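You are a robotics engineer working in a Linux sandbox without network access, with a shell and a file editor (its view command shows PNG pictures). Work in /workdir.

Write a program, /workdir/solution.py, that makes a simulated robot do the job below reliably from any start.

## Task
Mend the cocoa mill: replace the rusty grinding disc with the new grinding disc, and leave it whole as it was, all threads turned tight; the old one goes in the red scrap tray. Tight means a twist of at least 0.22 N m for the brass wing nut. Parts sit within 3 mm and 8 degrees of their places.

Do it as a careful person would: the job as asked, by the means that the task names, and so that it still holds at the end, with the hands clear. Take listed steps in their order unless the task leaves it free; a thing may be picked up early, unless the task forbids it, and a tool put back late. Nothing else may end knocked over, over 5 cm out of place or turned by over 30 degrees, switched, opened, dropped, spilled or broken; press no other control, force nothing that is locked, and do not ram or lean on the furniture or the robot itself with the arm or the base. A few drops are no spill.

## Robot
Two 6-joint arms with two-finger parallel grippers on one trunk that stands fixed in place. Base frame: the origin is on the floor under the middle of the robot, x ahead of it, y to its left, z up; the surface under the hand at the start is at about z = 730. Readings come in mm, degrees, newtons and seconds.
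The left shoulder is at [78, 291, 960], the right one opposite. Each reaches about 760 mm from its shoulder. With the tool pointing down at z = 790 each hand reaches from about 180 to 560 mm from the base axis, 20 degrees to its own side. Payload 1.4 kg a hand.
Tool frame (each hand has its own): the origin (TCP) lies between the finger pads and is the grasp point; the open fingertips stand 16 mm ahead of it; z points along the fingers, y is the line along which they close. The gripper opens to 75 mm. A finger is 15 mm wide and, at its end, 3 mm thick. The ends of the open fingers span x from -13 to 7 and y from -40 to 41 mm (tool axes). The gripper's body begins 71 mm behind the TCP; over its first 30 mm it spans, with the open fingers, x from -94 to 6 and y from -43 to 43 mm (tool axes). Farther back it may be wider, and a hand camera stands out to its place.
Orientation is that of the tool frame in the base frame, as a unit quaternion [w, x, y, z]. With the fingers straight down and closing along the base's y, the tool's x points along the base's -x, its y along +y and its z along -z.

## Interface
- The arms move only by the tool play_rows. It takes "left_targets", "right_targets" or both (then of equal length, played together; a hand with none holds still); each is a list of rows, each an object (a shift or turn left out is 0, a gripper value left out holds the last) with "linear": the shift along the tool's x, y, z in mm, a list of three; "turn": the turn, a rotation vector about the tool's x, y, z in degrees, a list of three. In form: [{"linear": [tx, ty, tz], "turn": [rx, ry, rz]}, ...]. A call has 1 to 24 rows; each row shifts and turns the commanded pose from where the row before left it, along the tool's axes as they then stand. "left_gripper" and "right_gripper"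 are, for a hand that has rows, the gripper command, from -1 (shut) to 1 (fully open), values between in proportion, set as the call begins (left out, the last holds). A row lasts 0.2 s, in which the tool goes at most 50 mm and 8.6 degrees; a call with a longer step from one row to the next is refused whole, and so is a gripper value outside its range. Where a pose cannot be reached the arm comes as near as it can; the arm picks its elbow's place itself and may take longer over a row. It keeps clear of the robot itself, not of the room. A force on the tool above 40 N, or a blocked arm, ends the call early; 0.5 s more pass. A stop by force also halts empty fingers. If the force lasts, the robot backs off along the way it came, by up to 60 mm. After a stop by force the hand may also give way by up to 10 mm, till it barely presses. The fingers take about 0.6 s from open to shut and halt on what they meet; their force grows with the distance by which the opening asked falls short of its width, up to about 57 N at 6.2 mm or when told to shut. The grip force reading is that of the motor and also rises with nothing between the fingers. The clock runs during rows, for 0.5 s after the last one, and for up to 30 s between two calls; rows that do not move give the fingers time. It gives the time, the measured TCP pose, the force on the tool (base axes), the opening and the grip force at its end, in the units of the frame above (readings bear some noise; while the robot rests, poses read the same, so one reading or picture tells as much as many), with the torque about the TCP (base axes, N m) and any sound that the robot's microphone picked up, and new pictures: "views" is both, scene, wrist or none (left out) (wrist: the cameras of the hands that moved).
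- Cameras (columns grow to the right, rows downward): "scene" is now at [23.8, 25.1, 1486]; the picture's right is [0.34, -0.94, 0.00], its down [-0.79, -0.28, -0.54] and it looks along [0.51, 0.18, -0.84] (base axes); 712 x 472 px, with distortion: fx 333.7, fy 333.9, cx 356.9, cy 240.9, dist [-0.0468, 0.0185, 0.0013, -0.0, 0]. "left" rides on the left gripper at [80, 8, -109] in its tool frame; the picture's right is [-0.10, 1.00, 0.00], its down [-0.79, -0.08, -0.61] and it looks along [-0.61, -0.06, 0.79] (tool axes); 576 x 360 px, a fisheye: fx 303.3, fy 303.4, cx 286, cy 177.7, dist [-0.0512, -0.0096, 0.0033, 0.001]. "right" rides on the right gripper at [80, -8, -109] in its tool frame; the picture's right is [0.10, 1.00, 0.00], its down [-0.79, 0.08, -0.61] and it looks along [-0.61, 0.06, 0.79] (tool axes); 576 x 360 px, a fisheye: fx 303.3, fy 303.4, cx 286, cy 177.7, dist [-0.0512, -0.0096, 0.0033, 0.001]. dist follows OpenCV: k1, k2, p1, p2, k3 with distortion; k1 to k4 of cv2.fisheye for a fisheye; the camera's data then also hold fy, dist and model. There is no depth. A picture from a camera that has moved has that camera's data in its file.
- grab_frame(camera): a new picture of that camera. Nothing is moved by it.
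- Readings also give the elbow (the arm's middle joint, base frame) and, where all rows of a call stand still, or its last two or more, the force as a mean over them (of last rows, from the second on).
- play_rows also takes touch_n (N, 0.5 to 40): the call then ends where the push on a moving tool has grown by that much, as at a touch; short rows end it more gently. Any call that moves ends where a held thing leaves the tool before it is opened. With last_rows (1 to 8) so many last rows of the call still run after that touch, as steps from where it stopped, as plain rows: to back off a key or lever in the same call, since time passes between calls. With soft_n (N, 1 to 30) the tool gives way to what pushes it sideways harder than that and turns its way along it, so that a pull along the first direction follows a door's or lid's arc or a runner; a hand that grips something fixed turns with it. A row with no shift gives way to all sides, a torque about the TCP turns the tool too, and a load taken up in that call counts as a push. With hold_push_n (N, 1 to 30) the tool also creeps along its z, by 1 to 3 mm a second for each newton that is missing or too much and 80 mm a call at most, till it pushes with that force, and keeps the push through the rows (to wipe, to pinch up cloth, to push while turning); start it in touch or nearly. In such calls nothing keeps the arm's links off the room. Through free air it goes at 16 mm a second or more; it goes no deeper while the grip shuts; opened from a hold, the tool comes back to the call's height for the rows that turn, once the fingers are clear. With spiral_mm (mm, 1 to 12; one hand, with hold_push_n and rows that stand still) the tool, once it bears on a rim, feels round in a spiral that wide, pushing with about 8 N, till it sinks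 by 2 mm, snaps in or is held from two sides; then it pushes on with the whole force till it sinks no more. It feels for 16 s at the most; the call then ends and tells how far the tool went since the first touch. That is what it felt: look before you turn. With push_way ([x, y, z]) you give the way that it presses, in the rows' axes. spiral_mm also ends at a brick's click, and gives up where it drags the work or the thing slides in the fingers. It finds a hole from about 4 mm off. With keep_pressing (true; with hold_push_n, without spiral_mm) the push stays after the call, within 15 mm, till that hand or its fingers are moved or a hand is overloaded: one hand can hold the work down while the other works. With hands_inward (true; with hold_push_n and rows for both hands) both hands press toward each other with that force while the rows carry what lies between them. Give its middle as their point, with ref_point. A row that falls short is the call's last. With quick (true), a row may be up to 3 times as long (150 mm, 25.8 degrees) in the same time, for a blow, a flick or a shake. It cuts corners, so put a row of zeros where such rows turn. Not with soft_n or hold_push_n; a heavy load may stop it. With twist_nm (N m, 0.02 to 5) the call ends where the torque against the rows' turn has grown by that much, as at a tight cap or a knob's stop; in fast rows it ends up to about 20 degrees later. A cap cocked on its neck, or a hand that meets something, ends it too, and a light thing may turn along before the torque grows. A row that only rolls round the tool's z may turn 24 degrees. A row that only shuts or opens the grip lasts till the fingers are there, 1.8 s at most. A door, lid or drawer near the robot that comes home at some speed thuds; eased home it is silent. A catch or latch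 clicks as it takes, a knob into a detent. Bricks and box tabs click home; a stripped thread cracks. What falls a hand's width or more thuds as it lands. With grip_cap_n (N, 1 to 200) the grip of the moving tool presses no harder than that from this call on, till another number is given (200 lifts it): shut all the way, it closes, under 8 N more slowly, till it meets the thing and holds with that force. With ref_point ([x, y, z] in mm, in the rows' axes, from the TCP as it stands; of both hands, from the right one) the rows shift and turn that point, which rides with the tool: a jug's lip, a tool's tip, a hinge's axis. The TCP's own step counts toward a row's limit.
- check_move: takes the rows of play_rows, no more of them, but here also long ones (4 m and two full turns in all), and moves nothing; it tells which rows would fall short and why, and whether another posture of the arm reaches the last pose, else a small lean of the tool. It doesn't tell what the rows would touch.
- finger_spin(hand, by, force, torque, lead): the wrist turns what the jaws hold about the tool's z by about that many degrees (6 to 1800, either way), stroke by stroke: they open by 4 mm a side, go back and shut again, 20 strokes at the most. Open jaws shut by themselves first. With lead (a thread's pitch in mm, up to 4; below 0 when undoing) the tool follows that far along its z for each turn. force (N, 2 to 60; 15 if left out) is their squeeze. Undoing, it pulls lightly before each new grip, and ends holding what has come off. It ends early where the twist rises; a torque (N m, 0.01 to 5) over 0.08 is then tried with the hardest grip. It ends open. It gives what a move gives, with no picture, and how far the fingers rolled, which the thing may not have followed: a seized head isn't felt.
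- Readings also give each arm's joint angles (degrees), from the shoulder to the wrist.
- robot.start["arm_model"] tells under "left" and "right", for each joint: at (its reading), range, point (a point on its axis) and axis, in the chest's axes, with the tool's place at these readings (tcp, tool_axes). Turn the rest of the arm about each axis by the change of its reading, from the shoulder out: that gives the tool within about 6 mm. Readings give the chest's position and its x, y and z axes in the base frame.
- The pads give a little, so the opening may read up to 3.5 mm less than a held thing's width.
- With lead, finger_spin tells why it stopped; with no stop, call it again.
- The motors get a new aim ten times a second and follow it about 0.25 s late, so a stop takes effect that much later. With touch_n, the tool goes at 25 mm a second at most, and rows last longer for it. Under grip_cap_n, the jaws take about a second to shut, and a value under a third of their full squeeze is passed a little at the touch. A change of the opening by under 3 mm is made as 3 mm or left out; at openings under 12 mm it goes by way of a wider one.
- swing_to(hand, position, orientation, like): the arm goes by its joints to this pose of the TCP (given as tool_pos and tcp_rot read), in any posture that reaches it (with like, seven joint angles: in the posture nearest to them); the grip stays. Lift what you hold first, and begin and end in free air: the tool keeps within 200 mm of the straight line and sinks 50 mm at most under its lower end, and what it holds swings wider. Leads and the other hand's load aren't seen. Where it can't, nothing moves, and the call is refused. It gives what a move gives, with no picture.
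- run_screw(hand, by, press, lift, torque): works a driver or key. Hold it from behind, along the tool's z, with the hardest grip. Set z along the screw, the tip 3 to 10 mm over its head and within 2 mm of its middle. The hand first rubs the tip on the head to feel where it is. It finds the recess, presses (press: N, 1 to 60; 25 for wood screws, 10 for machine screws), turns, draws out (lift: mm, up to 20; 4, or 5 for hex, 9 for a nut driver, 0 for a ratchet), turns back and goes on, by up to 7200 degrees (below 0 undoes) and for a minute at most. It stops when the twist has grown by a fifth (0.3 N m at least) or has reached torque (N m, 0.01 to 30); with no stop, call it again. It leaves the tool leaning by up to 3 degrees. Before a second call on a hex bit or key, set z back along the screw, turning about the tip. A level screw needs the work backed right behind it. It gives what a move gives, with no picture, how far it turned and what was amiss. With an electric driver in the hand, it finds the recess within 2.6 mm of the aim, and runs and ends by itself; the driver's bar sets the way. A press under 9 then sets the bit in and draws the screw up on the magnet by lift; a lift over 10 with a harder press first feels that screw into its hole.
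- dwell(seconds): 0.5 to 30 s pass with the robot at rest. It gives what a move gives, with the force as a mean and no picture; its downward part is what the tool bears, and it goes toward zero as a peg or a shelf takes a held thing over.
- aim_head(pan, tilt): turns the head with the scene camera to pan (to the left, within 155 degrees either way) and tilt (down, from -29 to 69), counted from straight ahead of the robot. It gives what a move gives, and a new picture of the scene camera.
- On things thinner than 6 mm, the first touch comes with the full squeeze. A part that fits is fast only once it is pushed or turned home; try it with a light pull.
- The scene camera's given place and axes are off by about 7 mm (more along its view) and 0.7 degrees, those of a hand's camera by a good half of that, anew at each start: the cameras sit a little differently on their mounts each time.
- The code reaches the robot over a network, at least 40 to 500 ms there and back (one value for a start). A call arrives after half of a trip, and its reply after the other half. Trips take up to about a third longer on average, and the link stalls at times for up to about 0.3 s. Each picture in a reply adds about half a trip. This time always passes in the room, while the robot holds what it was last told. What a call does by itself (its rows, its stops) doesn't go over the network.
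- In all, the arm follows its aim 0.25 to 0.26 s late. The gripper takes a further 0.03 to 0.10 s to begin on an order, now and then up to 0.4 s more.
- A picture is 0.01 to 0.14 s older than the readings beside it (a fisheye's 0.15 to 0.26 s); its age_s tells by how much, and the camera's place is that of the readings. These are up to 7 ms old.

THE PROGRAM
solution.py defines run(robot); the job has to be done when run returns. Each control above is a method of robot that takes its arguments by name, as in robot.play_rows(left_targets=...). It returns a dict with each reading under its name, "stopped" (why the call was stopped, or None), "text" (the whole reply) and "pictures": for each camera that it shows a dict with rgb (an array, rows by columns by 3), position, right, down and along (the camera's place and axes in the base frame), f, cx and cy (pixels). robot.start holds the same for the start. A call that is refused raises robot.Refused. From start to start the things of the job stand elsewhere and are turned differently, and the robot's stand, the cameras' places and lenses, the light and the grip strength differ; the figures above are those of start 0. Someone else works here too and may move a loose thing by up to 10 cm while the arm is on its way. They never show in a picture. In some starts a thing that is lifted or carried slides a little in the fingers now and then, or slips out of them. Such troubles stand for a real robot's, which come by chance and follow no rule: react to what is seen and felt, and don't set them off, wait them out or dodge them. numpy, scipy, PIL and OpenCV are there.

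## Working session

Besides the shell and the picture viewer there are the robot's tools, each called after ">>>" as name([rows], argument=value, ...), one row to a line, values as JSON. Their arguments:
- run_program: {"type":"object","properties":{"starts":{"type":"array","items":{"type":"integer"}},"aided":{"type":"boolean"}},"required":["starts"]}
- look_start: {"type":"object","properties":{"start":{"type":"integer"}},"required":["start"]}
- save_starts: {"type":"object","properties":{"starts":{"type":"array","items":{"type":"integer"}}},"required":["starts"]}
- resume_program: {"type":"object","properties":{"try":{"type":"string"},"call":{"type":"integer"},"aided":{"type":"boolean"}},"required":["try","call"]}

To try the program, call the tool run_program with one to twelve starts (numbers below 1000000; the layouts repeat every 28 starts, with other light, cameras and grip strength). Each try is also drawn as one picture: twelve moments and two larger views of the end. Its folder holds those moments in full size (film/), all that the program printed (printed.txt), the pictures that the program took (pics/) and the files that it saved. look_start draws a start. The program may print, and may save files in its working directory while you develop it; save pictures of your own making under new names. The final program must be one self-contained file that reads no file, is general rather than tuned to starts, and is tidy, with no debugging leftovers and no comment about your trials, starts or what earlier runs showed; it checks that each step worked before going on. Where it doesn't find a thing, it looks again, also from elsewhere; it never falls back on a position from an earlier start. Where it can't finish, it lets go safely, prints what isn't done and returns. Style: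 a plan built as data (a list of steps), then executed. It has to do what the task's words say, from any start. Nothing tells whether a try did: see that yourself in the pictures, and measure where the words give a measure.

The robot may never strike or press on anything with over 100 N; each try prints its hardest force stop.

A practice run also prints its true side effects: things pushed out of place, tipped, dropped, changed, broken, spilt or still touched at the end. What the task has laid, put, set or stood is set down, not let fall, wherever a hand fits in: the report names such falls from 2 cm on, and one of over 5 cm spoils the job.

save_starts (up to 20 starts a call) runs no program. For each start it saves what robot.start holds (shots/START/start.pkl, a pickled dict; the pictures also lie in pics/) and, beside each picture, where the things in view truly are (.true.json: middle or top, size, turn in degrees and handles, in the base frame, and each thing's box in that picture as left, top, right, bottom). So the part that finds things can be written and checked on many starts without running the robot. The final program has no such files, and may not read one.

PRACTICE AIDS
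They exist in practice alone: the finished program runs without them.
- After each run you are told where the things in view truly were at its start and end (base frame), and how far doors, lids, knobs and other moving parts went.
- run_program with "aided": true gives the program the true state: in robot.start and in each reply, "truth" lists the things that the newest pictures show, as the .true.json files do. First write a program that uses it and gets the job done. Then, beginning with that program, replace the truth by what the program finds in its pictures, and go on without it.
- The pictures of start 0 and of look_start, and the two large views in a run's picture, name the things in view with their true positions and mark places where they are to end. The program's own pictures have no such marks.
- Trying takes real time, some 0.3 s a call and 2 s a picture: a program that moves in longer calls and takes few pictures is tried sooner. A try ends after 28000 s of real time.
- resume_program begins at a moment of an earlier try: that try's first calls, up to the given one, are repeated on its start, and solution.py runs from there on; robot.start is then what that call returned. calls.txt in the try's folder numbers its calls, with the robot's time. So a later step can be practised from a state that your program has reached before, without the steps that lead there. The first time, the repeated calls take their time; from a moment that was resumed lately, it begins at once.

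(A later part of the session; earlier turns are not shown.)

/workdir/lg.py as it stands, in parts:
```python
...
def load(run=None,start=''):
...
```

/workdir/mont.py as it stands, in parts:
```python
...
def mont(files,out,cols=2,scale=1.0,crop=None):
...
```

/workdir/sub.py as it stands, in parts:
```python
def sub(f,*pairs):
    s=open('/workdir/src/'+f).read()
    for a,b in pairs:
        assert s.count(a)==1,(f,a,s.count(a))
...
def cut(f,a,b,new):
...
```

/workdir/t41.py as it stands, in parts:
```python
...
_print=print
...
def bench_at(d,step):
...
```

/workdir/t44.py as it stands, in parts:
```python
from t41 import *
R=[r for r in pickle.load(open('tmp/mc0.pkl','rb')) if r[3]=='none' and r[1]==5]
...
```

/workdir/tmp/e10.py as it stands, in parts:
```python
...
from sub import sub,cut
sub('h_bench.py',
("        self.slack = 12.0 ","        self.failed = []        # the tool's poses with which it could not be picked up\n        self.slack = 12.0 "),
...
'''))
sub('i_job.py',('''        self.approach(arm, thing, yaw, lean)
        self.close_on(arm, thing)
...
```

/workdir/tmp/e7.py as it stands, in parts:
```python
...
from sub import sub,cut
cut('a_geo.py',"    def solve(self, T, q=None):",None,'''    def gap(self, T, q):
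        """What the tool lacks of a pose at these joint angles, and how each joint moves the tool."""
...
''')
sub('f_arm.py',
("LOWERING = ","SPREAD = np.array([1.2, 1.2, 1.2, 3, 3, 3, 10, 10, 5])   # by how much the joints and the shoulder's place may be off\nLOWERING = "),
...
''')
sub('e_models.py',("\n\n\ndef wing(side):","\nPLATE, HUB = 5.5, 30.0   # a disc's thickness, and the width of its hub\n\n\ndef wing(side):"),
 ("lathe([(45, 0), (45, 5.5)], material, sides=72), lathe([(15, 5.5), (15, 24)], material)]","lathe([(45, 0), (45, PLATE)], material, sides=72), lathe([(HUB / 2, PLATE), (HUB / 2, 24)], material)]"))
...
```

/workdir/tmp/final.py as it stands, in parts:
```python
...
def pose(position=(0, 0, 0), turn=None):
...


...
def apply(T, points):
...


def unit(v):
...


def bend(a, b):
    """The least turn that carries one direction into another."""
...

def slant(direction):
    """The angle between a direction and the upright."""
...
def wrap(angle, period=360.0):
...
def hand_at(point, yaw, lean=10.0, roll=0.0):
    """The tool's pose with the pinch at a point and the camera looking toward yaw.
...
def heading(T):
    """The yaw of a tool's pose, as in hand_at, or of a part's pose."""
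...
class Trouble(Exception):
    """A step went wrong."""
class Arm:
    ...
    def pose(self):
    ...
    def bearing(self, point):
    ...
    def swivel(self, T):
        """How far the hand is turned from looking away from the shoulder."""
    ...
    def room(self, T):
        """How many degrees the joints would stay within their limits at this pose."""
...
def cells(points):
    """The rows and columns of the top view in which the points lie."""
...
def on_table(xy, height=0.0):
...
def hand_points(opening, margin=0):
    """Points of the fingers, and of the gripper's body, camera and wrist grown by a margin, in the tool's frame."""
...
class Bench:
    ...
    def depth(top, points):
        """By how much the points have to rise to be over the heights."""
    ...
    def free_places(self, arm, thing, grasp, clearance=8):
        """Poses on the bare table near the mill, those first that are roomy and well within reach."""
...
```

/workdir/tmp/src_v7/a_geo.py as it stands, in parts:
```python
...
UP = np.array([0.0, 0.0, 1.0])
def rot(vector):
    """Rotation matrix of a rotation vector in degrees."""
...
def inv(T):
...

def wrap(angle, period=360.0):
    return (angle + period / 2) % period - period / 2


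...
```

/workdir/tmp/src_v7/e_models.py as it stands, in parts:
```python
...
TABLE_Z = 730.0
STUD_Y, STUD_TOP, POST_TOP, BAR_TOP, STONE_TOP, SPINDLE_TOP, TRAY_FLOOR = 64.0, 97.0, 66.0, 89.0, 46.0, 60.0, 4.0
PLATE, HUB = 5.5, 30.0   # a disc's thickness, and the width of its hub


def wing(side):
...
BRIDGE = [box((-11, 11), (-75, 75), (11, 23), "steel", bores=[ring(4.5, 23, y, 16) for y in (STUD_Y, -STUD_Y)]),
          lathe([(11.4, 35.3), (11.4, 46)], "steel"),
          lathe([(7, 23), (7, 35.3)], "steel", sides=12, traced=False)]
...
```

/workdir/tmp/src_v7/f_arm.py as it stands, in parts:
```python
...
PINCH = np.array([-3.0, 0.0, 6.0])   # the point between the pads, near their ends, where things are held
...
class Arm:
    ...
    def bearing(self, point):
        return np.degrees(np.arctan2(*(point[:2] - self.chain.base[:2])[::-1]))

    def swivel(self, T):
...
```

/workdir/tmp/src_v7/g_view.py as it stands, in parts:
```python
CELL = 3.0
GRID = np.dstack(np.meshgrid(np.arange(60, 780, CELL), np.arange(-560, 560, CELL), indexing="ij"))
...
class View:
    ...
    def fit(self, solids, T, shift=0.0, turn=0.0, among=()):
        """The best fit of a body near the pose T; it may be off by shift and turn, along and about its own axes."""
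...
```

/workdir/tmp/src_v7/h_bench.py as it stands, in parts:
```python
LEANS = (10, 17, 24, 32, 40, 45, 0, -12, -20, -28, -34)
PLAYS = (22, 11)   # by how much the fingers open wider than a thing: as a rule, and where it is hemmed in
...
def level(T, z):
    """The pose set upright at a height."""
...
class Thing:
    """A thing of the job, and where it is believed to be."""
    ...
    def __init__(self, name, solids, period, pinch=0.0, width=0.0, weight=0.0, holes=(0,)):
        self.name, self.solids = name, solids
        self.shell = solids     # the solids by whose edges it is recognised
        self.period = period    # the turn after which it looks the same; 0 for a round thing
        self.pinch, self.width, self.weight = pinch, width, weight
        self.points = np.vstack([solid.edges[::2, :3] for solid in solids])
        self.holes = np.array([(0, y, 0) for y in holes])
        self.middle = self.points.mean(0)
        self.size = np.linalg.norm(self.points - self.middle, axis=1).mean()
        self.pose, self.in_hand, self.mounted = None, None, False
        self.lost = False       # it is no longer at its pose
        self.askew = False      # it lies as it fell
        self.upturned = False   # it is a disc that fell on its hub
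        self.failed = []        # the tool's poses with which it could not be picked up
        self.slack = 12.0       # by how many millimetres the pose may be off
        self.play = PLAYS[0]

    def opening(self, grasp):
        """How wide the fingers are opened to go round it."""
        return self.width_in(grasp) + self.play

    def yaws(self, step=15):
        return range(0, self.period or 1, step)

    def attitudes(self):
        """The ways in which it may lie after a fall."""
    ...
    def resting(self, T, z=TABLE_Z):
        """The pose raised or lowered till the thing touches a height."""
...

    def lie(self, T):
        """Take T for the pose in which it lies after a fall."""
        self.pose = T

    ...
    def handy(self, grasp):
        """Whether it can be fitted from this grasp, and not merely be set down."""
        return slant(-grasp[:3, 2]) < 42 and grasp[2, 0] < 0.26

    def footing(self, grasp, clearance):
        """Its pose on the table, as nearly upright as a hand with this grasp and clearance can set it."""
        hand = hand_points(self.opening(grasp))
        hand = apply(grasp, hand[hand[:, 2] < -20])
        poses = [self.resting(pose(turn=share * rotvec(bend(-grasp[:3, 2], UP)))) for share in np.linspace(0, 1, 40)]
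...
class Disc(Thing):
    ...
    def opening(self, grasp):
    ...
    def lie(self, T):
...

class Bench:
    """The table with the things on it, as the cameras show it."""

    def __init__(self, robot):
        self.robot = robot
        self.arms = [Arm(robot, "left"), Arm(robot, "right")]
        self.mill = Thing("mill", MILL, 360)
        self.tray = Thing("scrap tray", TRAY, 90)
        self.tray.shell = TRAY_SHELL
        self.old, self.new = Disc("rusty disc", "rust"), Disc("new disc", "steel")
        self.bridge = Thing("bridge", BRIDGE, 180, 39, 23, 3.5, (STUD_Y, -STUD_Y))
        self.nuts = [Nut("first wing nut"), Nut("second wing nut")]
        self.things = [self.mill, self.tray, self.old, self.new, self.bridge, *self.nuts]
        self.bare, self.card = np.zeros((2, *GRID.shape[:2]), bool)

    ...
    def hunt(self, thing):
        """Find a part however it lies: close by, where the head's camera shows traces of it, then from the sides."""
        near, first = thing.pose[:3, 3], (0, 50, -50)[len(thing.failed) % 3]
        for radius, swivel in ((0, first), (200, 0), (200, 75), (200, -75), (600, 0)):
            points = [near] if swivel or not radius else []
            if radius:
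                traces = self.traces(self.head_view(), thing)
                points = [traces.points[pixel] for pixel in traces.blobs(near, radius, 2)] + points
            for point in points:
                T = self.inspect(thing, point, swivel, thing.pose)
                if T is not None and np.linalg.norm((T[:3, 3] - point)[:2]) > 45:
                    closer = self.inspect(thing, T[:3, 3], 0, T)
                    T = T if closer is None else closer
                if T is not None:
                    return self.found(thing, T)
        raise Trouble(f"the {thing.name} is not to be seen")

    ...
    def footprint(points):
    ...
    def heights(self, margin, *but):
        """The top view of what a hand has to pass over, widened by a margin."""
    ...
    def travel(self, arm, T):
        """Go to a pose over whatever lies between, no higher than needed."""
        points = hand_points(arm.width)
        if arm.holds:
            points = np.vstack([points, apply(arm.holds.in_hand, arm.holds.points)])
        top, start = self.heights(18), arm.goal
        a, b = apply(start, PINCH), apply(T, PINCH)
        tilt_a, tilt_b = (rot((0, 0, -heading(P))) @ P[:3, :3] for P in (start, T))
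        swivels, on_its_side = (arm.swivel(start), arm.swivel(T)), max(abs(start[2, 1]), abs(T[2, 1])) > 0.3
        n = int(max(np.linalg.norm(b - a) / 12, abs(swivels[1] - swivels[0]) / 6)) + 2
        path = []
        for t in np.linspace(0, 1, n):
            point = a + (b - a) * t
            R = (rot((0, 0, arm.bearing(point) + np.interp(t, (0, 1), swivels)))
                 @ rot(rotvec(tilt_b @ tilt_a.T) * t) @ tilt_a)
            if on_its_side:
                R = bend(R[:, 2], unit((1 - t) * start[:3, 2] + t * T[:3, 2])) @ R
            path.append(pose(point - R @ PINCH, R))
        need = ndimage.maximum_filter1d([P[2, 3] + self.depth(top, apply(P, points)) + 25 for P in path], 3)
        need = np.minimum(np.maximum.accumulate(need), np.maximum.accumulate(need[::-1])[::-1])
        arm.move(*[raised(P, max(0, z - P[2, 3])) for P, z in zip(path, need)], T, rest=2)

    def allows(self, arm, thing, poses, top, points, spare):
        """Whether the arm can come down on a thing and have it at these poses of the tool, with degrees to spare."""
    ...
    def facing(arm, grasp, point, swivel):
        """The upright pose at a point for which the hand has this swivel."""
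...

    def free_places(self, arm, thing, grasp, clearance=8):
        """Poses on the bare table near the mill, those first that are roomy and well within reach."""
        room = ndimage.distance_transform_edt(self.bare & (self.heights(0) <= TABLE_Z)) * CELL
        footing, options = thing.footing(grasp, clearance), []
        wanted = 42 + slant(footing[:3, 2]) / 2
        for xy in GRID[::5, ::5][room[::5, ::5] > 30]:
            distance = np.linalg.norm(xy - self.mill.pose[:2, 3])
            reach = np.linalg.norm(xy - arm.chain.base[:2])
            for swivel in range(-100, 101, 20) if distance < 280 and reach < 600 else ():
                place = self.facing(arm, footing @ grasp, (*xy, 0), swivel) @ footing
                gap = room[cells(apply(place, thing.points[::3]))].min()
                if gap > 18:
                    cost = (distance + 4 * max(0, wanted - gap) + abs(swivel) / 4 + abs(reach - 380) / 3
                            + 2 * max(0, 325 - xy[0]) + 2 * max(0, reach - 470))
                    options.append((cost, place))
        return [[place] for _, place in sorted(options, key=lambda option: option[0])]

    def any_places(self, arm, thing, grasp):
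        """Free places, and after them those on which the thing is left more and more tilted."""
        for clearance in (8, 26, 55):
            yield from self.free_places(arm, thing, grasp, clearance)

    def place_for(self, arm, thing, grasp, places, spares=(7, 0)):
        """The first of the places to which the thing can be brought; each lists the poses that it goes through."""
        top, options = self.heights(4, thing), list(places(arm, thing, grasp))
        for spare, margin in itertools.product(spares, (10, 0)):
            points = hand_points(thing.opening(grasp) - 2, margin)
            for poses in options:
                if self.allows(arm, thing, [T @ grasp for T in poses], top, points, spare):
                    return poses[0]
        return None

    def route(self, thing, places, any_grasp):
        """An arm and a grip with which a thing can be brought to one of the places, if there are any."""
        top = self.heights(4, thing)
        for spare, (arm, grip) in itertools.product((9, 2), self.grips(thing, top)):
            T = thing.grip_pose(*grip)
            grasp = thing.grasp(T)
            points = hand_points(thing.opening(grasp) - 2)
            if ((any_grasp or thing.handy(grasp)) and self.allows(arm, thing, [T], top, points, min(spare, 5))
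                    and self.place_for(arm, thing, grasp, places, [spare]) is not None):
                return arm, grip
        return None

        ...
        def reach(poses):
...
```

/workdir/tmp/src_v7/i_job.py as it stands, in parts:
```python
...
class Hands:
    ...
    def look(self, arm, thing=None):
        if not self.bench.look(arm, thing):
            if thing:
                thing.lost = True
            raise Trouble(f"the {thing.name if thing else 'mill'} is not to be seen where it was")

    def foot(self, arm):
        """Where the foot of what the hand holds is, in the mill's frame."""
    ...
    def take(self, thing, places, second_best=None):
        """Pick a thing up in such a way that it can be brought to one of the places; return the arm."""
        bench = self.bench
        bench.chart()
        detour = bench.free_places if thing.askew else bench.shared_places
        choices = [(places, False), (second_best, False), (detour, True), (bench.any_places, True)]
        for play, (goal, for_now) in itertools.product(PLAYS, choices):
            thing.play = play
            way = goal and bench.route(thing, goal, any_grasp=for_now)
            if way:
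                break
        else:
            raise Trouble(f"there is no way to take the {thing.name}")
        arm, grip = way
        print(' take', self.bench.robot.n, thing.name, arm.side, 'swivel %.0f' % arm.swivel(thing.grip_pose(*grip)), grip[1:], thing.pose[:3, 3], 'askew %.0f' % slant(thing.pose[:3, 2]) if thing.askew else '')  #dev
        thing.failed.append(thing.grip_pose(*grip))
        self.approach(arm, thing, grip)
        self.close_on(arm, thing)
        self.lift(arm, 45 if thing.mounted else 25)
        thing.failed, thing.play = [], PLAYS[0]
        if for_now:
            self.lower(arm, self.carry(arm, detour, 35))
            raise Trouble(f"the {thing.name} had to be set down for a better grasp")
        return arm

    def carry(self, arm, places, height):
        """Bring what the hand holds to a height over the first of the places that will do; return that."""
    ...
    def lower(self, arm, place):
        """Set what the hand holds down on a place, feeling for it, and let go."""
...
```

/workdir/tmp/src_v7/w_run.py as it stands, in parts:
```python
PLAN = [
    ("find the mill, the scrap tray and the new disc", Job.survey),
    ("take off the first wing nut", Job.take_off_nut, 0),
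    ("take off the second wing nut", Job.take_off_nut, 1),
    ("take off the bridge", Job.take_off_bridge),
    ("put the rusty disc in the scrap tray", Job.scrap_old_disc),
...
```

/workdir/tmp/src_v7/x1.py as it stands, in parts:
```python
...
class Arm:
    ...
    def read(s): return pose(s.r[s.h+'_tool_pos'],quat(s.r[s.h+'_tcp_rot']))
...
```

View /workdir/tmp/a.png

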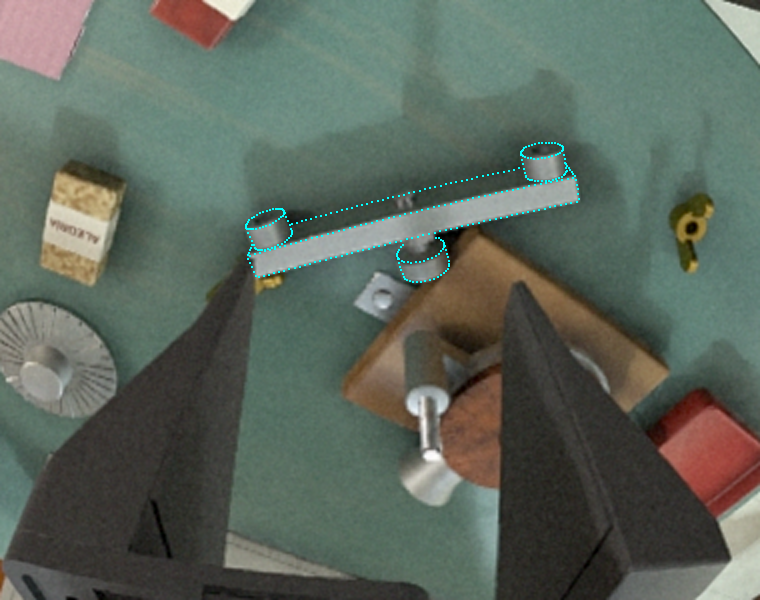

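```bash
cd /workdir && python3 - <<'E'
from sub import *
sub('h_bench.py',
('''class Bench:
    """The table with the things on it, as the cameras show it."""
''','''class Bridge(Thing):
    """The bridge. It is taken by its knob; where it has fallen so that the knob is hemmed in, it is moved by its bar."""

    def __init__(self):
        super().__init__("bridge", BRIDGE, 180, 39, 23, 3.5, (STUD_Y, -STUD_Y))

    @staticmethod
    def by_bar(grasp):
        return abs(grasp[1, 1]) < 0.7

    def fit_askew(self, view, T, scale, among):
        """The bar hardly shows how far it is rolled; flat on its side is likelier than any attitude near that."""
        free = super().fit_askew(view, T, scale, among)
        T = inv(view.world) @ free.pose
        middle = apply(T, self.middle)
        if abs(T[2, 0]) < 0.75 or middle[2] > TABLE_Z + 18:
            return free
        R = rot((0, 0, heading(T))) @ rot((0, -90 * np.sign(T[2, 0]), 0))
        flat = view.fit(self.solids, self.resting(pose(middle - R @ self.middle, R)), (0, 4, 4), (3, 0, 0), among)
        return flat if flat.score > free.score - 0.13 else free

    def grips(self, bearing):
        if slant(self.pose[:3, 2]) < 115:
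            yield from super().grips(bearing)
        if self.askew:
            for side, lean, roll, along in itertools.product((90, -90), LEANS, (0, 15, -15), (32, -32)):
                yaw = heading(self.pose) + side
                yield 90 + abs(lean - 10) + abs(wrap(yaw - bearing)) / 6 + abs(roll), (yaw, lean, roll, along)

    def grip_pose(self, yaw, lean, roll=0, along=0):
        if not along:
            return super().grip_pose(yaw, lean, roll)
        yaw += wrap(heading(self.pose) + 90 - yaw, 180)
        return hand_at(apply(self.pose, (0, along, BAR_MIDDLE)) + UP * (3 + abs(roll) / 4), yaw, lean, roll)

    def grasp(self, T):
        grasp = super().grasp(T)
        if not self.by_bar(grasp):
            return grasp
        pinch, across = apply(grasp, PINCH), np.abs(grasp[:3, 1]).argmax()
        pinch[across] = BAR_MIDDLE * UP[across]
        R = bend(grasp[:3, 1], np.eye(3)[across] * np.sign(grasp[across, 1])) @ grasp[:3, :3]
        return pose(pinch - R @ PINCH, R)

    def width_in(self, grasp):
        return 12 if abs(grasp[2, 1]) > 0.7 else self.width

    def handy(self, grasp):
        return super().handy(grasp) and not self.by_bar(grasp)

    def footing(self, grasp, clearance):
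        """Held by the bar, it is set down as it lay or, if that was on its head, so that it tips onto its side."""
        if not self.by_bar(grasp):
            return super().footing(grasp, clearance)
        roll = 90 * round(np.arctan2(grasp[0, 2], -grasp[2, 2]) / (np.pi / 2))
        return self.resting(pose(turn=(0, np.clip(roll, -125, 125), 0)))


class Bench:
    """The table with the things on it, as the cameras show it."""
'''),
('''        self.bridge = Thing("bridge", BRIDGE, 180, 39, 23, 3.5, (STUD_Y, -STUD_Y))
''','''        self.bridge = Bridge()
'''),
('''                            + 2 * max(0, 325 - xy[0]) + 2 * max(0, reach - 470))
''','''                            + 2 * max(0, 325 - xy[0]) + 2 * max(0, reach - 470)
                            + 80 * place[:2, 2] @ (xy - arm.chain.base[:2]) / reach)
'''),
('''        """Poses on the bare table near the mill, those first that are roomy and well within reach."""
''','''        """Poses on the bare table near the mill, those first that are roomy and well within reach.

        A thing that has to be left tilted is best taken again with its top toward the shoulder."""
'''),
('''        self.failed = []        # the tool's poses with which it could not be picked up
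''','''        self.failed = []        # the tool's poses with which it could not be picked up
        self.hunts = 0          # how often it has been looked for since it was last in a hand
'''),
('''        near, first = thing.pose[:3, 3], (0, 50, -50)[len(thing.failed) % 3]
''','''        near, first = thing.pose[:3, 3], (0, 50, -50)[thing.hunts % 3]
        thing.hunts += 1
'''))
sub('e_models.py',('''PLATE, HUB = 5.5, 30.0   # a disc's thickness, and the width of its hub
''','''PLATE, HUB = 5.5, 30.0   # a disc's thickness, and the width of its hub
BAR_MIDDLE = 17.0   # the height of the bridge's bar over its feet
'''))
sub('i_job.py',('''        else:
            raise Trouble(f"there is no way to take the {thing.name}")
''','''        else:
            thing.lost = True
            raise Trouble(f"there is no way to take the {thing.name}")
'''),("        thing.failed, thing.play = [], PLAYS[0]\n","        thing.failed, thing.hunts, thing.play = [], 0, PLAYS[0]\n"))
E
sh build.sh; cat > t47.py <<'E'
# fallen things: chain of takes till the part is in a handy grasp
from t41 import *
def chain(job,step,T,thing):
    b=job.bench;keep,bare=thing.pose,b.bare;state=dict(thing.__dict__)
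    b.bare=free=bare|ndimage.binary_dilation(b.footprint(apply(keep,thing.points)),iterations=2)
    out=[]
    for _ in range(4):
        b.bare=free&~b.footprint(apply(T,thing.points))
        thing.lie(T);thing.askew=slant(T[:3,2])>6;thing.lost=False;thing.failed=[];thing.mounted=False;results=[]
        def route(*a,**k):
            r=Bench.route(b,*a,**k);results.append((r,k.get('any_grasp',False),a[1]));return r
        b.route=route
        def stop(*a): raise Done
        job.hands.approach=stop
        try: PLAN[step][1](job,*PLAN[step][2:])
        except Trouble as e: out.append('none');break
        except Done: pass
        (arm,grip),detour,places=results[-1]
        grasp=thing.grasp(thing.grip_pose(*grip))
        if not detour: out.append('direct');break
        out.append('bar' if thing is b.bridge and thing.by_bar(grasp) else 'detour')
        P=b.place_for(arm,thing,grasp,places)
        tilt=slant(P[:3,2])
        if thing is b.bridge and tilt>25:
            R=rot((0,0,heading(P)))@rot((0,-90*np.sign(P[2,0]),0));T=thing.resting(pose(P[:3,3],R))
        else:
            if tilt>10: out[-1]+='%d'%(10*round(tilt/10))
            T=level(P,TABLE_Z)
    thing.__dict__.update(state);b.bare=bare
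    return ' '.join(out)
def work(arg):
    d,step,n=arg;job=bench_at(d,step)
    if job is None: return []
    b=job.bench;thing={5:b.new,6:b.bridge,7:b.nuts[0],8:b.nuts[1]}[step]
    rng=np.random.default_rng(int(d.split('start')[1])*10+step);out=[]
    free=(b.bare|ndimage.binary_dilation(b.footprint(apply(thing.pose,thing.points)),iterations=2))&(b.heights(0,thing)<=TABLE_Z+3)
    for _ in range(2000):
        p=b.mill.pose[:3,3]+(thing.pose-b.mill.pose)[:3,3]*rng.uniform(0.3,1)+rot((0,0,rng.uniform(0,360)))[:,0]*rng.uniform(0,80)
        roll={5:180 if rng.random()<.3 else 180-32,6:rng.choice([90,-90]),7:rng.choice([97,-97]),8:0}[step]
        T=thing.resting(pose(p,rot((0,0,rng.uniform(0,360)))@rot((0,roll,0))))
        if not free[cells(apply(T,thing.points))].all() or p[0]<215: continue
        t=time.time();r=chain(job,step,T,thing);out.append((d,step,T,r,time.time()-t))
        if len(out)>=n: break
    return out
if __name__=='__main__':
    ds=[d for d in charts if d[5:8] in('039','040')]
    steps=[int(s) for s in sys.argv[2]]
    args=[(d,s,int(sys.argv[1])) for d in ds for s in steps]
    with mp.Pool(os.cpu_count()) as p: R=sum(p.map(work,args,1),[])
    pickle.dump(R,open('tmp/mc.pkl','wb'))
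    import collections
    for s in steps: _print(s,collections.Counter(r[3] for r in R if r[1]==s),'%.1f s'%max(r[4] for r in R if r[1]==s))
    for r in [r for r in R if not r[3].endswith('direct')][:14]: _print(r[0][5:],r[1],r[2][:2,3],'%.0f %.0f'%(heading(r[2]),slant(r[2][:3,2])),r[3])
E
sed -i 's/^from t41 import \*/from t41 import *\nimport builtins;_print=builtins.print/' t47.py; nproc; time timeout 570 python3 t47.py 3 6 2>&1 | tail -20 | cut -c1-300
```

```text
2
6 Counter({'bar bar bar bar': 19, 'detour direct': 7, 'detour10 direct': 4, 'detour20 direct': 3, 'bar bar bar detour': 3, 'bar bar detour detour10': 3, 'bar detour direct': 3, 'bar bar detour direct': 2, 'detour bar bar bar': 2, 'bar detour20 direct': 1, 'bar bar detour10 direct': 1, 'bar bar detou
039_start29 6 [495.1 -99.5] 18 90 bar bar bar bar
039_start29 6 [468.6 -54.6] -157 90 bar bar bar bar
039_start32 6 [338.4 173.8] 171 90 bar bar detour detour
039_start32 6 [328.4 128.1] 165 90 bar bar bar detour
039_start37 6 [299.7 -74.6] -144 90 bar bar detour detour10
039_start37 6 [278.5 -97.9] 19 90 bar bar detour detour10
039_start37 6 [ 312.6 -147.3] -157 90 bar bar detour detour10
039_start50 6 [ 316.6 -122.4] -171 90 bar bar bar bar
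039_start50 6 [ 309.  -156.3] -162 90 bar bar bar bar
039_start50 6 [ 265.  -159.5] -144 90 bar bar bar bar
039_start52 6 [327.7  93.8] -164 90 bar bar bar bar
040_start30 6 [ 283.5 -214.8] 55 90 bar bar bar bar
040_start30 6 [ 278.  -181.3] 71 90 detour bar bar bar
040_start31 6 [299.3  -1.5] -176 90 bar bar bar bar
real	1m6.148s
user	2m9.569s
sys	0m0.864s
```

```bash
cd /workdir && cat > t48.py <<'E'
from t47 import *
import builtins;_print=builtins.print
R=[r for r in pickle.load(open('tmp/mc.pkl','rb')) if r[3]=='bar bar bar bar'][::4]
for d,step,T,_,_ in R:
    job=bench_at(d,step);b=job.bench;thing=b.bridge
    b.bare=(b.bare|ndimage.binary_dilation(b.footprint(apply(thing.pose,thing.points)),iterations=2))
    thing.pose=T;thing.askew=True
    arm,grip=b.route(thing,b.free_places,True)
    P=b.place_for(arm,thing,thing.grasp(thing.grip_pose(*grip)),b.free_places)
    thing.pose=P;top=b.heights(4,thing)
    _print(d[5:],arm.side,P[:3,3].round(),'top dir %.0f'%wrap(np.degrees(np.arctan2(P[1,2],P[0,2]))-arm.bearing(P[:3,3])))
    for a,g in [x for x in b.grips(thing,top) if len(x[1])==2][:5]:
        G=thing.grip_pose(*g);gr=thing.grasp(G)
        pl=[(c,b.place_for(a,thing,gr,lambda *x:b.free_places(*x,c),[2])) for c in (8,26,55)]
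        _print('   ',a.side,'sw %.0f lean %d'%(a.swivel(G),g[1]),'slant %.0f'%slant(-gr[:3,2]),'depth %.0f room %.0f'%(b.depth(top,apply(G,hand_points(43))),a.room(G)),[(c,round(slant(thing.footing(gr,c)[:3,2])),p is not None) for c,p in pl])
E
python3 t48.py 2>&1 | tail -32
```

```text
039_start29 right [ 270. -185.  741.] top dir -170
    right sw 12 lean 32 slant 58 depth 77 room 6 [(8, 6, False), (26, 15, False), (55, 46, False)]
    right sw 12 lean 40 slant 50 depth 96 room -1 [(8, 0, False), (26, 8, False), (55, 33, True)]
    right sw 12 lean 45 slant 45 depth 109 room -5 [(8, 0, False), (26, 2, False), (55, 27, True)]
    right sw 12 lean 24 slant 66 depth 58 room 14 [(8, 14, False), (26, 24, False), (55, 66, True)]
    right sw 12 lean 17 slant 73 depth 43 room 20 [(8, 21, False), (26, 32, False), (55, 73, True)]
039_start50 right [ 540. -320.  741.] top dir -130
    right sw 54 lean 32 slant 58 depth -2 room 40 [(8, 6, False), (26, 15, True), (55, 46, True)]
    right sw 54 lean 24 slant 66 depth -2 room 37 [(8, 14, False), (26, 24, True), (55, 66, True)]
    right sw 54 lean 17 slant 73 depth -2 room 34 [(8, 21, False), (26, 32, True), (55, 73, True)]
    left sw 103 lean 32 slant 58 depth -2 room -722 [(8, 6, False), (26, 15, True), (55, 46, True)]
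    right sw 54 lean 10 slant 80 depth -2 room 30 [(8, 29, False), (26, 39, True), (55, 80, True)]
040_start40 left [540. 175. 741.] top dir 170
    left sw -11 lean 32 slant 58 depth -2 room 44 [(8, 6, False), (26, 15, True), (55, 46, True)]
    left sw -11 lean 24 slant 66 depth -2 room 39 [(8, 14, False), (26, 24, True), (55, 66, True)]
    right sw -72 lean 32 slant 58 depth -2 room -695 [(8, 6, False), (26, 15, True), (55, 46, True)]
    left sw -11 lean 17 slant 73 depth -2 room 33 [(8, 21, False), (26, 32, True), (55, 73, True)]
    right sw -72 lean 24 slant 66 depth -2 room -708 [(8, 14, True), (26, 24, True), (55, 66, True)]
040_start43 left [285. 205. 741.] top dir -150
    left sw 35 lean 32 slant 58 depth 77 room 6 [(8, 6, False), (26, 15, False), (55, 46, True)]
    left sw 35 lean 40 slant 50 depth 96 room 2 [(8, 0, False), (26, 8, False), (55, 33, True)]
    left sw 35 lean 45 slant 45 depth 109 room -0 [(8, 0, False), (26, 2, False), (55, 27, True)]
    left sw 35 lean 24 slant 66 depth 58 room 12 [(8, 14, False), (26, 24, False), (55, 66, True)]
    left sw 35 lean 17 slant 73 depth 43 room 17 [(8, 21, False), (26, 32, True), (55, 73, False)]
040_start55 right [ 510. -185.  741.] top dir -70
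    right sw 114 lean 32 slant 58 depth -2 room -9 [(8, 6, False), (26, 15, True), (55, 46, True)]
    right sw 114 lean 40 slant 50 depth -2 room -90 [(8, 0, True), (26, 8, True), (55, 33, True)]
    right sw 114 lean 24 slant 66 depth -2 room -4 [(8, 14, False), (26, 24, True), (55, 66, True)]
    left sw 172 lean 32 slant 58 depth -2 room -739 [(8, 6, False), (26, 15, True), (55, 46, True)]
    right sw 114 lean 17 slant 73 depth -2 room -1 [(8, 21, False), (26, 32, True), (55, 73, True)]
```

```bash
cd /workdir && python3 - <<'E'
from sub import *
sub('h_bench.py',
('''        if self.askew:
            for side, lean, roll, along in''','''        if self.askew and self.play < PLAYS[0]:
            for side, lean, roll, along in'''),
('''    def fit_askew(self, view, T, scale, among):
        """The bar hardly''','''    def opening(self, grasp):
        return self.width + self.play

    def topples(self, T):
        return slant(T[:3, 2]) > 22

    def fit_askew(self, view, T, scale, among):
        """The bar hardly'''),
('''    def lie(self, T):
        """Take T for the pose in which it lies after a fall."""
''','''    def topples(self, T):
        """Whether it is sure to end on its side, with its top the same way, if it is let go at this pose."""
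        return False

    def lie(self, T):
        """Take T for the pose in which it lies after a fall."""
'''))
cut('h_bench.py','    def free_places(self, arm, thing, grasp, clearance=8):','    def any_places(','''    def free_places(self, arm, thing, grasp, clearance=8):
        """Poses on the bare table near the mill, those first that are roomy and well within reach.

        A thing that topples there is best taken again with its top toward the shoulder, and with room beyond that."""
        clear = self.heights(0, thing) <= TABLE_Z
        room, leeway = (ndimage.distance_transform_edt(free) * CELL
                        for free in (self.bare & (self.heights(0) <= TABLE_Z), clear))
        footing, options = thing.footing(grasp, clearance), []
        wanted, topples = 42 + slant(footing[:3, 2]) / 2, thing.topples(footing)
        for xy in GRID[::5, ::5][room[::5, ::5] > 30]:
            distance = np.linalg.norm(xy - self.mill.pose[:2, 3])
            reach = np.linalg.norm(xy - arm.chain.base[:2])
            for swivel in range(-100, 101, 20) if distance < 280 and reach < 600 else ():
                place = self.facing(arm, footing @ grasp, (*xy, 0), swivel) @ footing
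                gap = room[cells(apply(place, thing.points[::3]))].min()
                if gap > 18:
                    cost = (distance + 4 * max(0, wanted - gap) + abs(swivel) / 4 + abs(reach - 380) / 3
                            + 2 * max(0, 325 - xy[0]) + 2 * max(0, reach - 470))
                    if topples:
                        way = unit(place[:2, 2])
                        cost += 8 * max(0, 55 - leeway[cells(xy + np.outer((110, 150), way))].min())
                        cost += 120 * way @ (xy - arm.chain.base[:2]) / reach
                    options.append((cost, place))
        return [[place] for _, place in sorted(options, key=lambda option: option[0])]

''')
s=open('t47.py').read()
s=s.replace("if thing is b.bridge and tilt>25:\n","if thing is b.bridge and tilt>22:\n            out[-1]+='T'\n")
open('t47.py','w').write(s)
E
sh build.sh; time timeout 570 python3 t47.py 3 6 2>&1 | tail -20 | cut -c1-500
```

```text
6 Counter({'detourT detourT detourT detourT': 18, 'detour direct': 9, 'detourT detour direct': 6, 'detour20 direct': 5, 'detour10 direct': 4, 'detourT detourT detour direct': 3, 'detourT detourT detour20 direct': 2, 'detourT detourT detourT detour': 2, 'detourT detour20 direct': 1, 'detourT barT detourT detourT': 1}) 9.4 s
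039_start28 6 [348.1 -74.8] 85 90 detourT detourT detourT detourT
039_start29 6 [495.1 -99.5] 18 90 detourT detourT detourT detourT
039_start29 6 [452.2 -71.2] -172 90 detourT detourT detourT detourT
039_start29 6 [468.6 -54.6] -157 90 detourT detourT detourT detourT
039_start37 6 [299.7 -74.6] -144 90 detourT detourT detourT detourT
039_start37 6 [ 312.6 -147.3] -157 90 detourT detourT detourT detourT
039_start50 6 [ 316.6 -122.4] -171 90 detourT detourT detourT detourT
039_start52 6 [327.7  93.8] -164 90 detourT detourT detourT detourT
039_start52 6 [331.  175.9] -33 90 detourT detourT detourT detourT
040_start39 6 [338.2 -57.4] 20 90 detourT detourT detourT detour
040_start39 6 [316.2 -63.6] 139 90 detourT detourT detourT detour
040_start40 6 [270.4 102.3] 19 90 detourT detourT detourT detourT
040_start40 6 [306.4  71.7] -161 90 detourT detourT detourT detourT
040_start40 6 [296.3  67.3] 155 90 detourT barT detourT detourT
real	1m6.987s
user	2m10.044s
sys	0m0.768s
```

```bash
cd /workdir && cat > t48.py <<'E'
from t47 import *
import builtins;_print=builtins.print
R=[r for r in pickle.load(open('tmp/mc.pkl','rb')) if r[3].count('T')>=4][::4]
for d,step,T,_,_ in R:
    job=bench_at(d,step);b=job.bench;thing=b.bridge
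    b.bare=(b.bare|ndimage.binary_dilation(b.footprint(apply(thing.pose,thing.points)),iterations=2))
    thing.pose=T;thing.askew=True
    arm,grip=b.route(thing,b.any_places,True)
    P=b.place_for(arm,thing,thing.grasp(thing.grip_pose(*grip)),b.any_places);t0=slant(P[:3,2])
    P=thing.resting(pose(P[:3,3],rot((0,0,heading(P)))@rot((0,-90*np.sign(P[2,0]),0))))
    thing.pose=P;top=b.heights(4,thing)
    _print(d[5:],arm.side,grip[1],'tilt %.0f'%t0,P[:3,3].round(),'top dir %.0f'%wrap(np.degrees(np.arctan2(P[1,2],P[0,2]))-arm.bearing(P[:3,3])))
    for a,g in [x for x in b.grips(thing,top) if len(x[1])==2 and x[0] is arm][:4]:
        G=thing.grip_pose(*g);gr=thing.grasp(G);s=''
        for c in (8,17,26,35):
            ps=[p[0]@gr for p in b.free_places(a,thing,gr,c)];pts=hand_points(43)
            ok=[p for p in ps if b.depth(top,apply(p,pts))<-1]
            s+=' | c%d t%.0f n%d d%d r%.0f'%(c,slant(thing.footing(gr,c)[:3,2]),len(ps),len(ok),max([a.room(p) for p in ok],default=-99))
        _print('   sw %.0f lean %d'%(a.swivel(G),g[1]),'depth %.0f room %.0f'%(b.depth(top,apply(G,hand_points(43))),a.room(G)),s)
E
python3 t48.py 2>&1 | tail -32
```

```text
039_start28 right 32 tilt 46 [285.  55. 741.] top dir 120
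   sw -65 lean 32 depth 77 room 44  | c8 t6 n291 d10 r40 | c17 t10 n282 d38 r43 | c26 t15 n266 d144 r46 | c35 t19 n267 d163 r46
   sw -65 lean 40 depth 96 room 46  | c8 t0 n301 d23 r42 | c17 t3 n294 d39 r44 | c26 t8 n290 d155 r47 | c35 t12 n279 d160 r47
   sw -65 lean 45 depth 109 room 46  | c8 t0 n301 d44 r46 | c17 t0 n301 d44 r46 | c26 t2 n294 d154 r46 | c35 t7 n289 d163 r47
   sw -65 lean 24 depth 58 room 42  | c8 t14 n274 d10 r39 | c17 t19 n267 d35 r44 | c26 t24 n249 d147 r46 | c35 t29 n235 d139 r44
039_start37 left 0 tilt 44 [540. 175. 741.] top dir 20
   sw 19 lean -34 depth 236 room -637  | c8 t0 n94 d8 r33 | c17 t4 n93 d15 r39 | c26 t7 n87 d19 r37 | c35 t11 n84 d19 r34
   sw -161 lean 32 depth 227 room -627  | c8 t6 n93 d2 r-709 | c17 t10 n85 d4 r-277 | c26 t15 n68 d14 r-84 | c35 t19 n70 d19 r24
   sw 19 lean -28 depth 215 room -629  | c8 t6 n93 d9 r32 | c17 t10 n85 d13 r34 | c26 t13 n83 d18 r37 | c35 t17 n88 d20 r36
   sw -161 lean 40 depth 246 room -639  | c8 t0 n94 d3 r-240 | c17 t3 n95 d6 r-236 | c26 t8 n89 d12 r-223 | c35 t12 n74 d20 r28
039_start52 left 10 tilt 39 [300. -35. 741.] top dir -100
   sw 85 lean 32 depth 77 room 22  | c8 t6 n327 d4 r43 | c17 t10 n318 d19 r46 | c26 t15 n312 d111 r49 | c35 t19 n302 d140 r49
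   sw 85 lean 40 depth 96 room 17  | c8 t0 n333 d5 r45 | c17 t3 n333 d13 r46 | c26 t8 n327 d111 r48 | c35 t12 n318 d142 r47
   sw 85 lean 45 depth 109 room 14  | c8 t0 n333 d16 r48 | c17 t0 n333 d16 r48 | c26 t2 n332 d99 r49 | c35 t7 n326 d140 r46
   sw 85 lean 24 depth 58 room 26  | c8 t14 n311 d10 r42 | c17 t19 n305 d21 r46 | c26 t24 n299 d127 r49 | c35 t29 n290 d152 r47
040_start43 left -12 tilt 102 [330. 145. 741.] top dir -140
   sw 45 lean 32 depth 77 room 25  | c8 t6 n113 d2 r16 | c17 t10 n107 d3 r23 | c26 t15 n102 d12 r28 | c35 t19 n98 d13 r26
   sw 45 lean 40 depth 96 room 21  | c8 t0 n106 d1 r15 | c17 t3 n112 d4 r21 | c26 t8 n112 d8 r28 | c35 t12 n106 d13 r33
   sw 45 lean 45 depth 109 room 19  | c8 t0 n106 d4 r23 | c17 t0 n106 d4 r23 | c26 t2 n111 d10 r27 | c35 t7 n113 d15 r32
   sw 45 lean 24 depth 58 room 30  | c8 t14 n103 d1 r19 | c17 t19 n98 d1 r17 | c26 t24 n85 d2 r-350 | c35 t29 n80 d9 r31
040_start55 right 10 tilt 56 [ 525. -230.  741.] top dir 60
   sw -124 lean 24 depth -2 room -9  | c8 t14 n144 d12 r-71 | c17 t19 n139 d27 r16 | c26 t24 n134 d118 r32 | c35 t29 n139 d137 r34
   sw -124 lean 17 depth -2 room -6  | c8 t21 n134 d5 r-23 | c17 t26 n138 d25 r12 | c26 t32 n141 d131 r34 | c35 t36 n140 d138 r33
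   sw 56 lean -20 depth -2 room -312  | c8 t14 n137 d4 r-83 | c17 t18 n129 d23 r38 | c26 t22 n126 d73 r49 | c35 t25 n129 d82 r47
   sw -124 lean 10 depth -2 room -3  | c8 t29 n139 d13 r2 | c17 t35 n139 d23 r13 | c26 t39 n139 d134 r34 | c35 t45 n129 d128 r32
```

```bash
cd /workdir && python3 - <<'E'
from sub import *
sub('h_bench.py',
('''    def topples(self, T):
        return slant(T[:3, 2]) > 22

''',''),
('''    def topples(self, T):
        """Whether it is sure to end on its side, with its top the same way, if it is let go at this pose."""
        return False

''',''),
('''        return slant(-grasp[:3, 2]) < 42 and grasp[2, 0] < 0.26
''','''        return slant(-grasp[:3, 2]) < 42 and grasp[2, 0] < 0.26

    def gains(self, grasp, place):
        """Whether it is worth taking with this grasp, to be left at that place."""
        return True
'''),
('''        return super().handy(grasp) and not self.by_bar(grasp)
''','''        return super().handy(grasp) and not self.by_bar(grasp)

    def gains(self, grasp, place):
        return self.by_bar(grasp) or slant(place[:3, 2]) < 21
'''),
("wanted, topples = 42 + slant(footing[:3, 2]) / 2, thing.topples(footing)","wanted, on_its_side = 42 + slant(footing[:3, 2]) / 2, slant(footing[:3, 2]) > 60"),
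("                    if topples:\n","                    if on_its_side:\n"),
("A thing that topples there is best taken again","A thing left on its side is best taken again"),
('''            if ((any_grasp or thing.handy(grasp)) and self.allows(arm, thing, [T], top, points, min(spare, 5))
                    and self.place_for(arm, thing, grasp, places, [spare]) is not None):
                return arm, grip
''','''            if (any_grasp or thing.handy(grasp)) and self.allows(arm, thing, [T], top, points, min(spare, 5)):
                place = self.place_for(arm, thing, grasp, places, [spare])
                if place is not None and thing.gains(grasp, place):
                    return arm, grip
'''))
sub('i_job.py',("self.lower(arm, self.carry(arm, detour, 35))","self.lower(arm, self.carry(arm, goal, 35))"))
E
sh build.sh; time timeout 570 python3 t47.py 3 6 2>&1 | tail -20 | cut -c1-500
```

```text
6 Counter({'barT barT barT barT': 14, 'detour direct': 11, 'detour10 direct': 7, 'barT detour direct': 5, 'detour20 direct': 4, 'barT barT detour20 direct': 3, 'barT detourT barT detourT': 2, 'barT detour10 direct': 1, 'barT barT barT detour10': 1, 'barT detourT barT detour': 1, 'barT barT barT detour': 1, 'barT detour20 direct': 1}) 53.4 s
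039_start29 6 [495.1 -99.5] 18 90 barT barT barT barT
039_start29 6 [468.6 -54.6] -157 90 barT barT barT detour10
039_start32 6 [328.4 128.1] 165 90 barT barT barT barT
039_start50 6 [ 316.6 -122.4] -171 90 barT barT barT barT
039_start50 6 [ 309.  -156.3] -162 90 barT barT barT barT
039_start50 6 [ 265.  -159.5] -144 90 barT detourT barT detour
039_start52 6 [327.7  93.8] -164 90 barT barT barT barT
040_start30 6 [ 283.5 -214.8] 55 90 barT barT barT barT
040_start30 6 [ 278.  -181.3] 71 90 barT barT barT barT
040_start31 6 [299.3  -1.5] -176 90 barT barT barT detour
040_start40 6 [306.4  71.7] -161 90 barT detourT barT detourT
040_start40 6 [296.3  67.3] 155 90 barT detourT barT detourT
040_start43 6 [258.  130.2] -157 90 barT barT barT barT
040_start46 6 [304.2  64.5] -173 90 barT barT barT barT
real	7m17.270s
user	13m9.952s
sys	0m0.948s
```

```bash
cd /workdir && cat > t48.py <<'E'
from t47 import *
import builtins;_print=builtins.print
R=[r for r in pickle.load(open('tmp/mc.pkl','rb')) if r[3].count('T')>=4][::3]
ims=[]
for d,step,T,_,_ in R:
    job=bench_at(d,step);b=job.bench;thing=b.bridge
    b.bare=(b.bare|ndimage.binary_dilation(b.footprint(apply(thing.pose,thing.points)),iterations=2))&~b.footprint(apply(T,thing.points))
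    thing.pose=T;thing.askew=True;thing.play=11;top=b.heights(4,thing)
    arm,grip=next((a,g) for a,g in b.grips(thing,top) if len(g)==4 and b.allows(a,thing,[thing.grip_pose(*g)],top,hand_points(32),5))
    P=b.place_for(arm,thing,thing.grasp(thing.grip_pose(*grip)),b.free_places);t0=slant(P[:3,2])
    thing.pose=P;top=b.heights(4,thing);thing.play=22
    _print(d[5:],arm.side,np.round(grip),P[:3,3].round(),'top dir %.0f'%wrap(np.degrees(np.arctan2(P[1,2],P[0,2]))-arm.bearing(P[:3,3])))
    for a,g in [x for x in b.grips(thing,top) if x[0] is arm][:2]:
        G=thing.grip_pose(*g);gr=thing.grasp(G);s=''
        _print('   sw %.0f lean %d'%(a.swivel(G),g[1]),'depth %.0f room %.0f'%(b.depth(top,apply(G,hand_points(43))),a.room(G)),s)
    im=np.dstack([b.bare*90,np.clip((top-730)*3,0,255),np.clip((top-730)*3,0,255)]).astype(np.uint8)
    im[b.footprint(apply(T,thing.points))]=(0,0,255);im[cells(apply(P,thing.points))]=(255,255,255)
    ims.append(np.ascontiguousarray(im[::-1,::-1]))
mont(ims,'tmp/a.png',3,1)
E
time python3 t48.py 2>&1 | tail -32
```

```text
039_start29 right [108.  10. -15.  32.] [ 270. -185.  741.] top dir -170
   sw 12 lean 32 depth 77 room 6 
   sw 12 lean 40 depth 96 room -1 
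039_start50 right [-252.   10.    0.   32.] [285.  40. 741.] top dir 130
   sw -54 lean 32 depth 77 room 49 
   sw -54 lean 40 depth 96 room 51 
040_start30 right [-19. -12.   0.  32.] [285. -20. 741.] top dir 130
   sw -55 lean 32 depth 77 room 46 
   sw -55 lean 40 depth 96 room 43 
040_start43 left [-67.  10.   0.  32.] [330. 160. 741.] top dir -130
   sw 56 lean 32 depth 77 room 29 
   sw 56 lean 40 depth 96 room 27 
040_start49 right [-58.  10.   0.  32.] [285.  10. 741.] top dir 150
   sw -33 lean 32 depth 77 room 35 
   sw -33 lean 40 depth 96 room 29 
Traceback (most recent call last):
  File "/workdir/t48.py", line 10, in <module>
    P=b.place_for(arm,thing,thing.grasp(thing.grip_pose(*grip)),b.free_places);t0=slant(P[:3,2])
                                                                                        ~^^^^^^
TypeError: 'NoneType' object is not subscriptable
real	0m4.019s
user	0m3.755s
sys	0m0.155s
```

View /workdir/tmp/a.png

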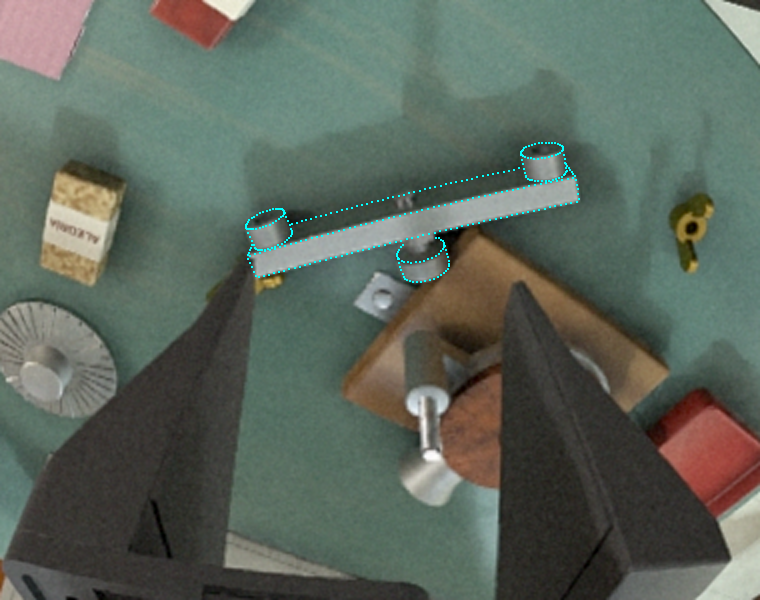

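```bash
cd /workdir && python3 - <<'E'
from sub import *
cut('h_bench.py','    def free_places(self, arm, thing, grasp, clearance=8):','    def any_places(','''    def free_places(self, arm, thing, grasp, clearance=8):
        """Poses on the bare table near the mill, those first that are roomy and well within reach."""
        room = ndimage.distance_transform_edt(self.bare & (self.heights(0) <= TABLE_Z)) * CELL
        footing, options = thing.footing(grasp, clearance), []
        wanted = 42 + slant(footing[:3, 2]) / 2
        for xy in GRID[::5, ::5][room[::5, ::5] > 30]:
            distance = np.linalg.norm(xy - self.mill.pose[:2, 3])
            reach = np.linalg.norm(xy - arm.chain.base[:2])
            for swivel in range(-100, 101, 20) if distance < 280 and reach < 600 else ():
                place = self.facing(arm, footing @ grasp, (*xy, 0), swivel) @ footing
                gap = room[cells(apply(place, thing.points[::3]))].min()
                if gap > 18:
                    cost = (distance + 4 * max(0, wanted - gap) + abs(swivel) / 4 + abs(reach - 380) / 3
                            + 2 * max(0, 325 - xy[0]) + 2 * max(0, reach - 470))
                    options.append((cost, place))
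        places = [[place] for _, place in sorted(options, key=lambda option: option[0])]
        if thing is self.bridge and thing.by_bar(grasp) and slant(footing[:3, 2]) > 60:
            top = self.heights(4, thing)
            return list(itertools.islice((poses for poses in places if self.knob_is_free(poses[0], top)), 30))
        return places

    def knob_is_free(self, place, top):
        """Whether a hand could lean over the knob of the bridge, if that lay on its side at a place."""
        T = hand_at(on_table(apply(place, UP * self.bridge.pinch)[:2], 13), bearing_of(-place[:3, 2]), 32)
        return self.depth(top, apply(T, hand_points(45, 10))) < -1 and any(arm.room(T) > 10 for arm in self.arms)

''')
sub('h_bench.py',('''            if (any_grasp or thing.handy(grasp)) and self.allows(arm, thing, [T], top, points, min(spare, 5)):
''','''            useful = thing.gains(grasp, thing.footing(grasp, 8)) if any_grasp else thing.handy(grasp)
            if useful and self.allows(arm, thing, [T], top, points, min(spare, 5)):
'''))
sub('a_geo.py',('''def wrap(angle, period=360.0):''','''def bearing_of(direction):
    return np.degrees(np.arctan2(direction[1], direction[0]))


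def wrap(angle, period=360.0):'''))
sub('f_arm.py',("        return np.degrees(np.arctan2(*(point[:2] - self.chain.base[:2])[::-1]))\n","        return bearing_of(point[:2] - self.chain.base[:2])\n"))
E
sh build.sh; time timeout 570 python3 t47.py 3 6 2>&1 | tail -20 | cut -c1-500
```

```text
6 Counter({'detour direct': 11, 'barT detour direct': 11, 'detour10 direct': 7, 'barT barT detour direct': 7, 'detour20 direct': 4, 'barT detour10 direct': 3, 'barT detourT barT detour': 3, 'barT detourT barT detourT': 3, 'barT detour20 direct': 1, 'barT barT barT detour': 1}) 21.5 s
039_start50 6 [ 316.6 -122.4] -171 90 barT detourT barT detour
039_start50 6 [ 309.  -156.3] -162 90 barT detourT barT detour
039_start50 6 [ 265.  -159.5] -144 90 barT detourT barT detour
040_start31 6 [255.9 -49.6] 176 90 barT barT barT detour
040_start40 6 [270.4 102.3] 19 90 barT detourT barT detourT
040_start40 6 [306.4  71.7] -161 90 barT detourT barT detourT
040_start40 6 [296.3  67.3] 155 90 barT detourT barT detourT
real	2m23.758s
user	4m28.342s
sys	0m0.767s
```

```bash
cd /workdir && python3 - <<'E'
from sub import *
sub('h_bench.py',('''        for spare, margin in itertools.product(spares, (10, 0)):
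            points = hand_points(thing.opening(grasp) - 2, margin)
            for poses in options:
                if self.allows(arm, thing, [T @ grasp for T in poses], top, points, spare):
                    return poses[0]
''','''        for gainful, spare, margin in itertools.product((True, False), spares, (10, 0)):
            points = hand_points(thing.opening(grasp) - 2, margin)
            for poses in (poses for poses in options if thing.gains(grasp, poses[0]) == gainful):
                if self.allows(arm, thing, [T @ grasp for T in poses], top, points, spare):
                    return poses[0]
'''))
E
sh build.sh; time timeout 570 python3 t47.py 5 6 2>&1 | tail -20 | cut -c1-500
```

```text
6 Counter({'barT detour10 direct': 19, 'barT detour direct': 17, 'detour direct': 16, 'detour10 direct': 12, 'barT barT detour direct': 8, 'detour20 direct': 5, 'barT detour20 direct': 5, 'none': 3}) 149.6 s
039_start29 6 [ 471.6 -154.5] 81 90 none
040_start42 6 [ 376.7 -221.7] -119 90 none
040_start55 6 [351.1 137.1] 150 90 none
real	5m34.306s
user	8m18.543s
sys	0m0.849s
```

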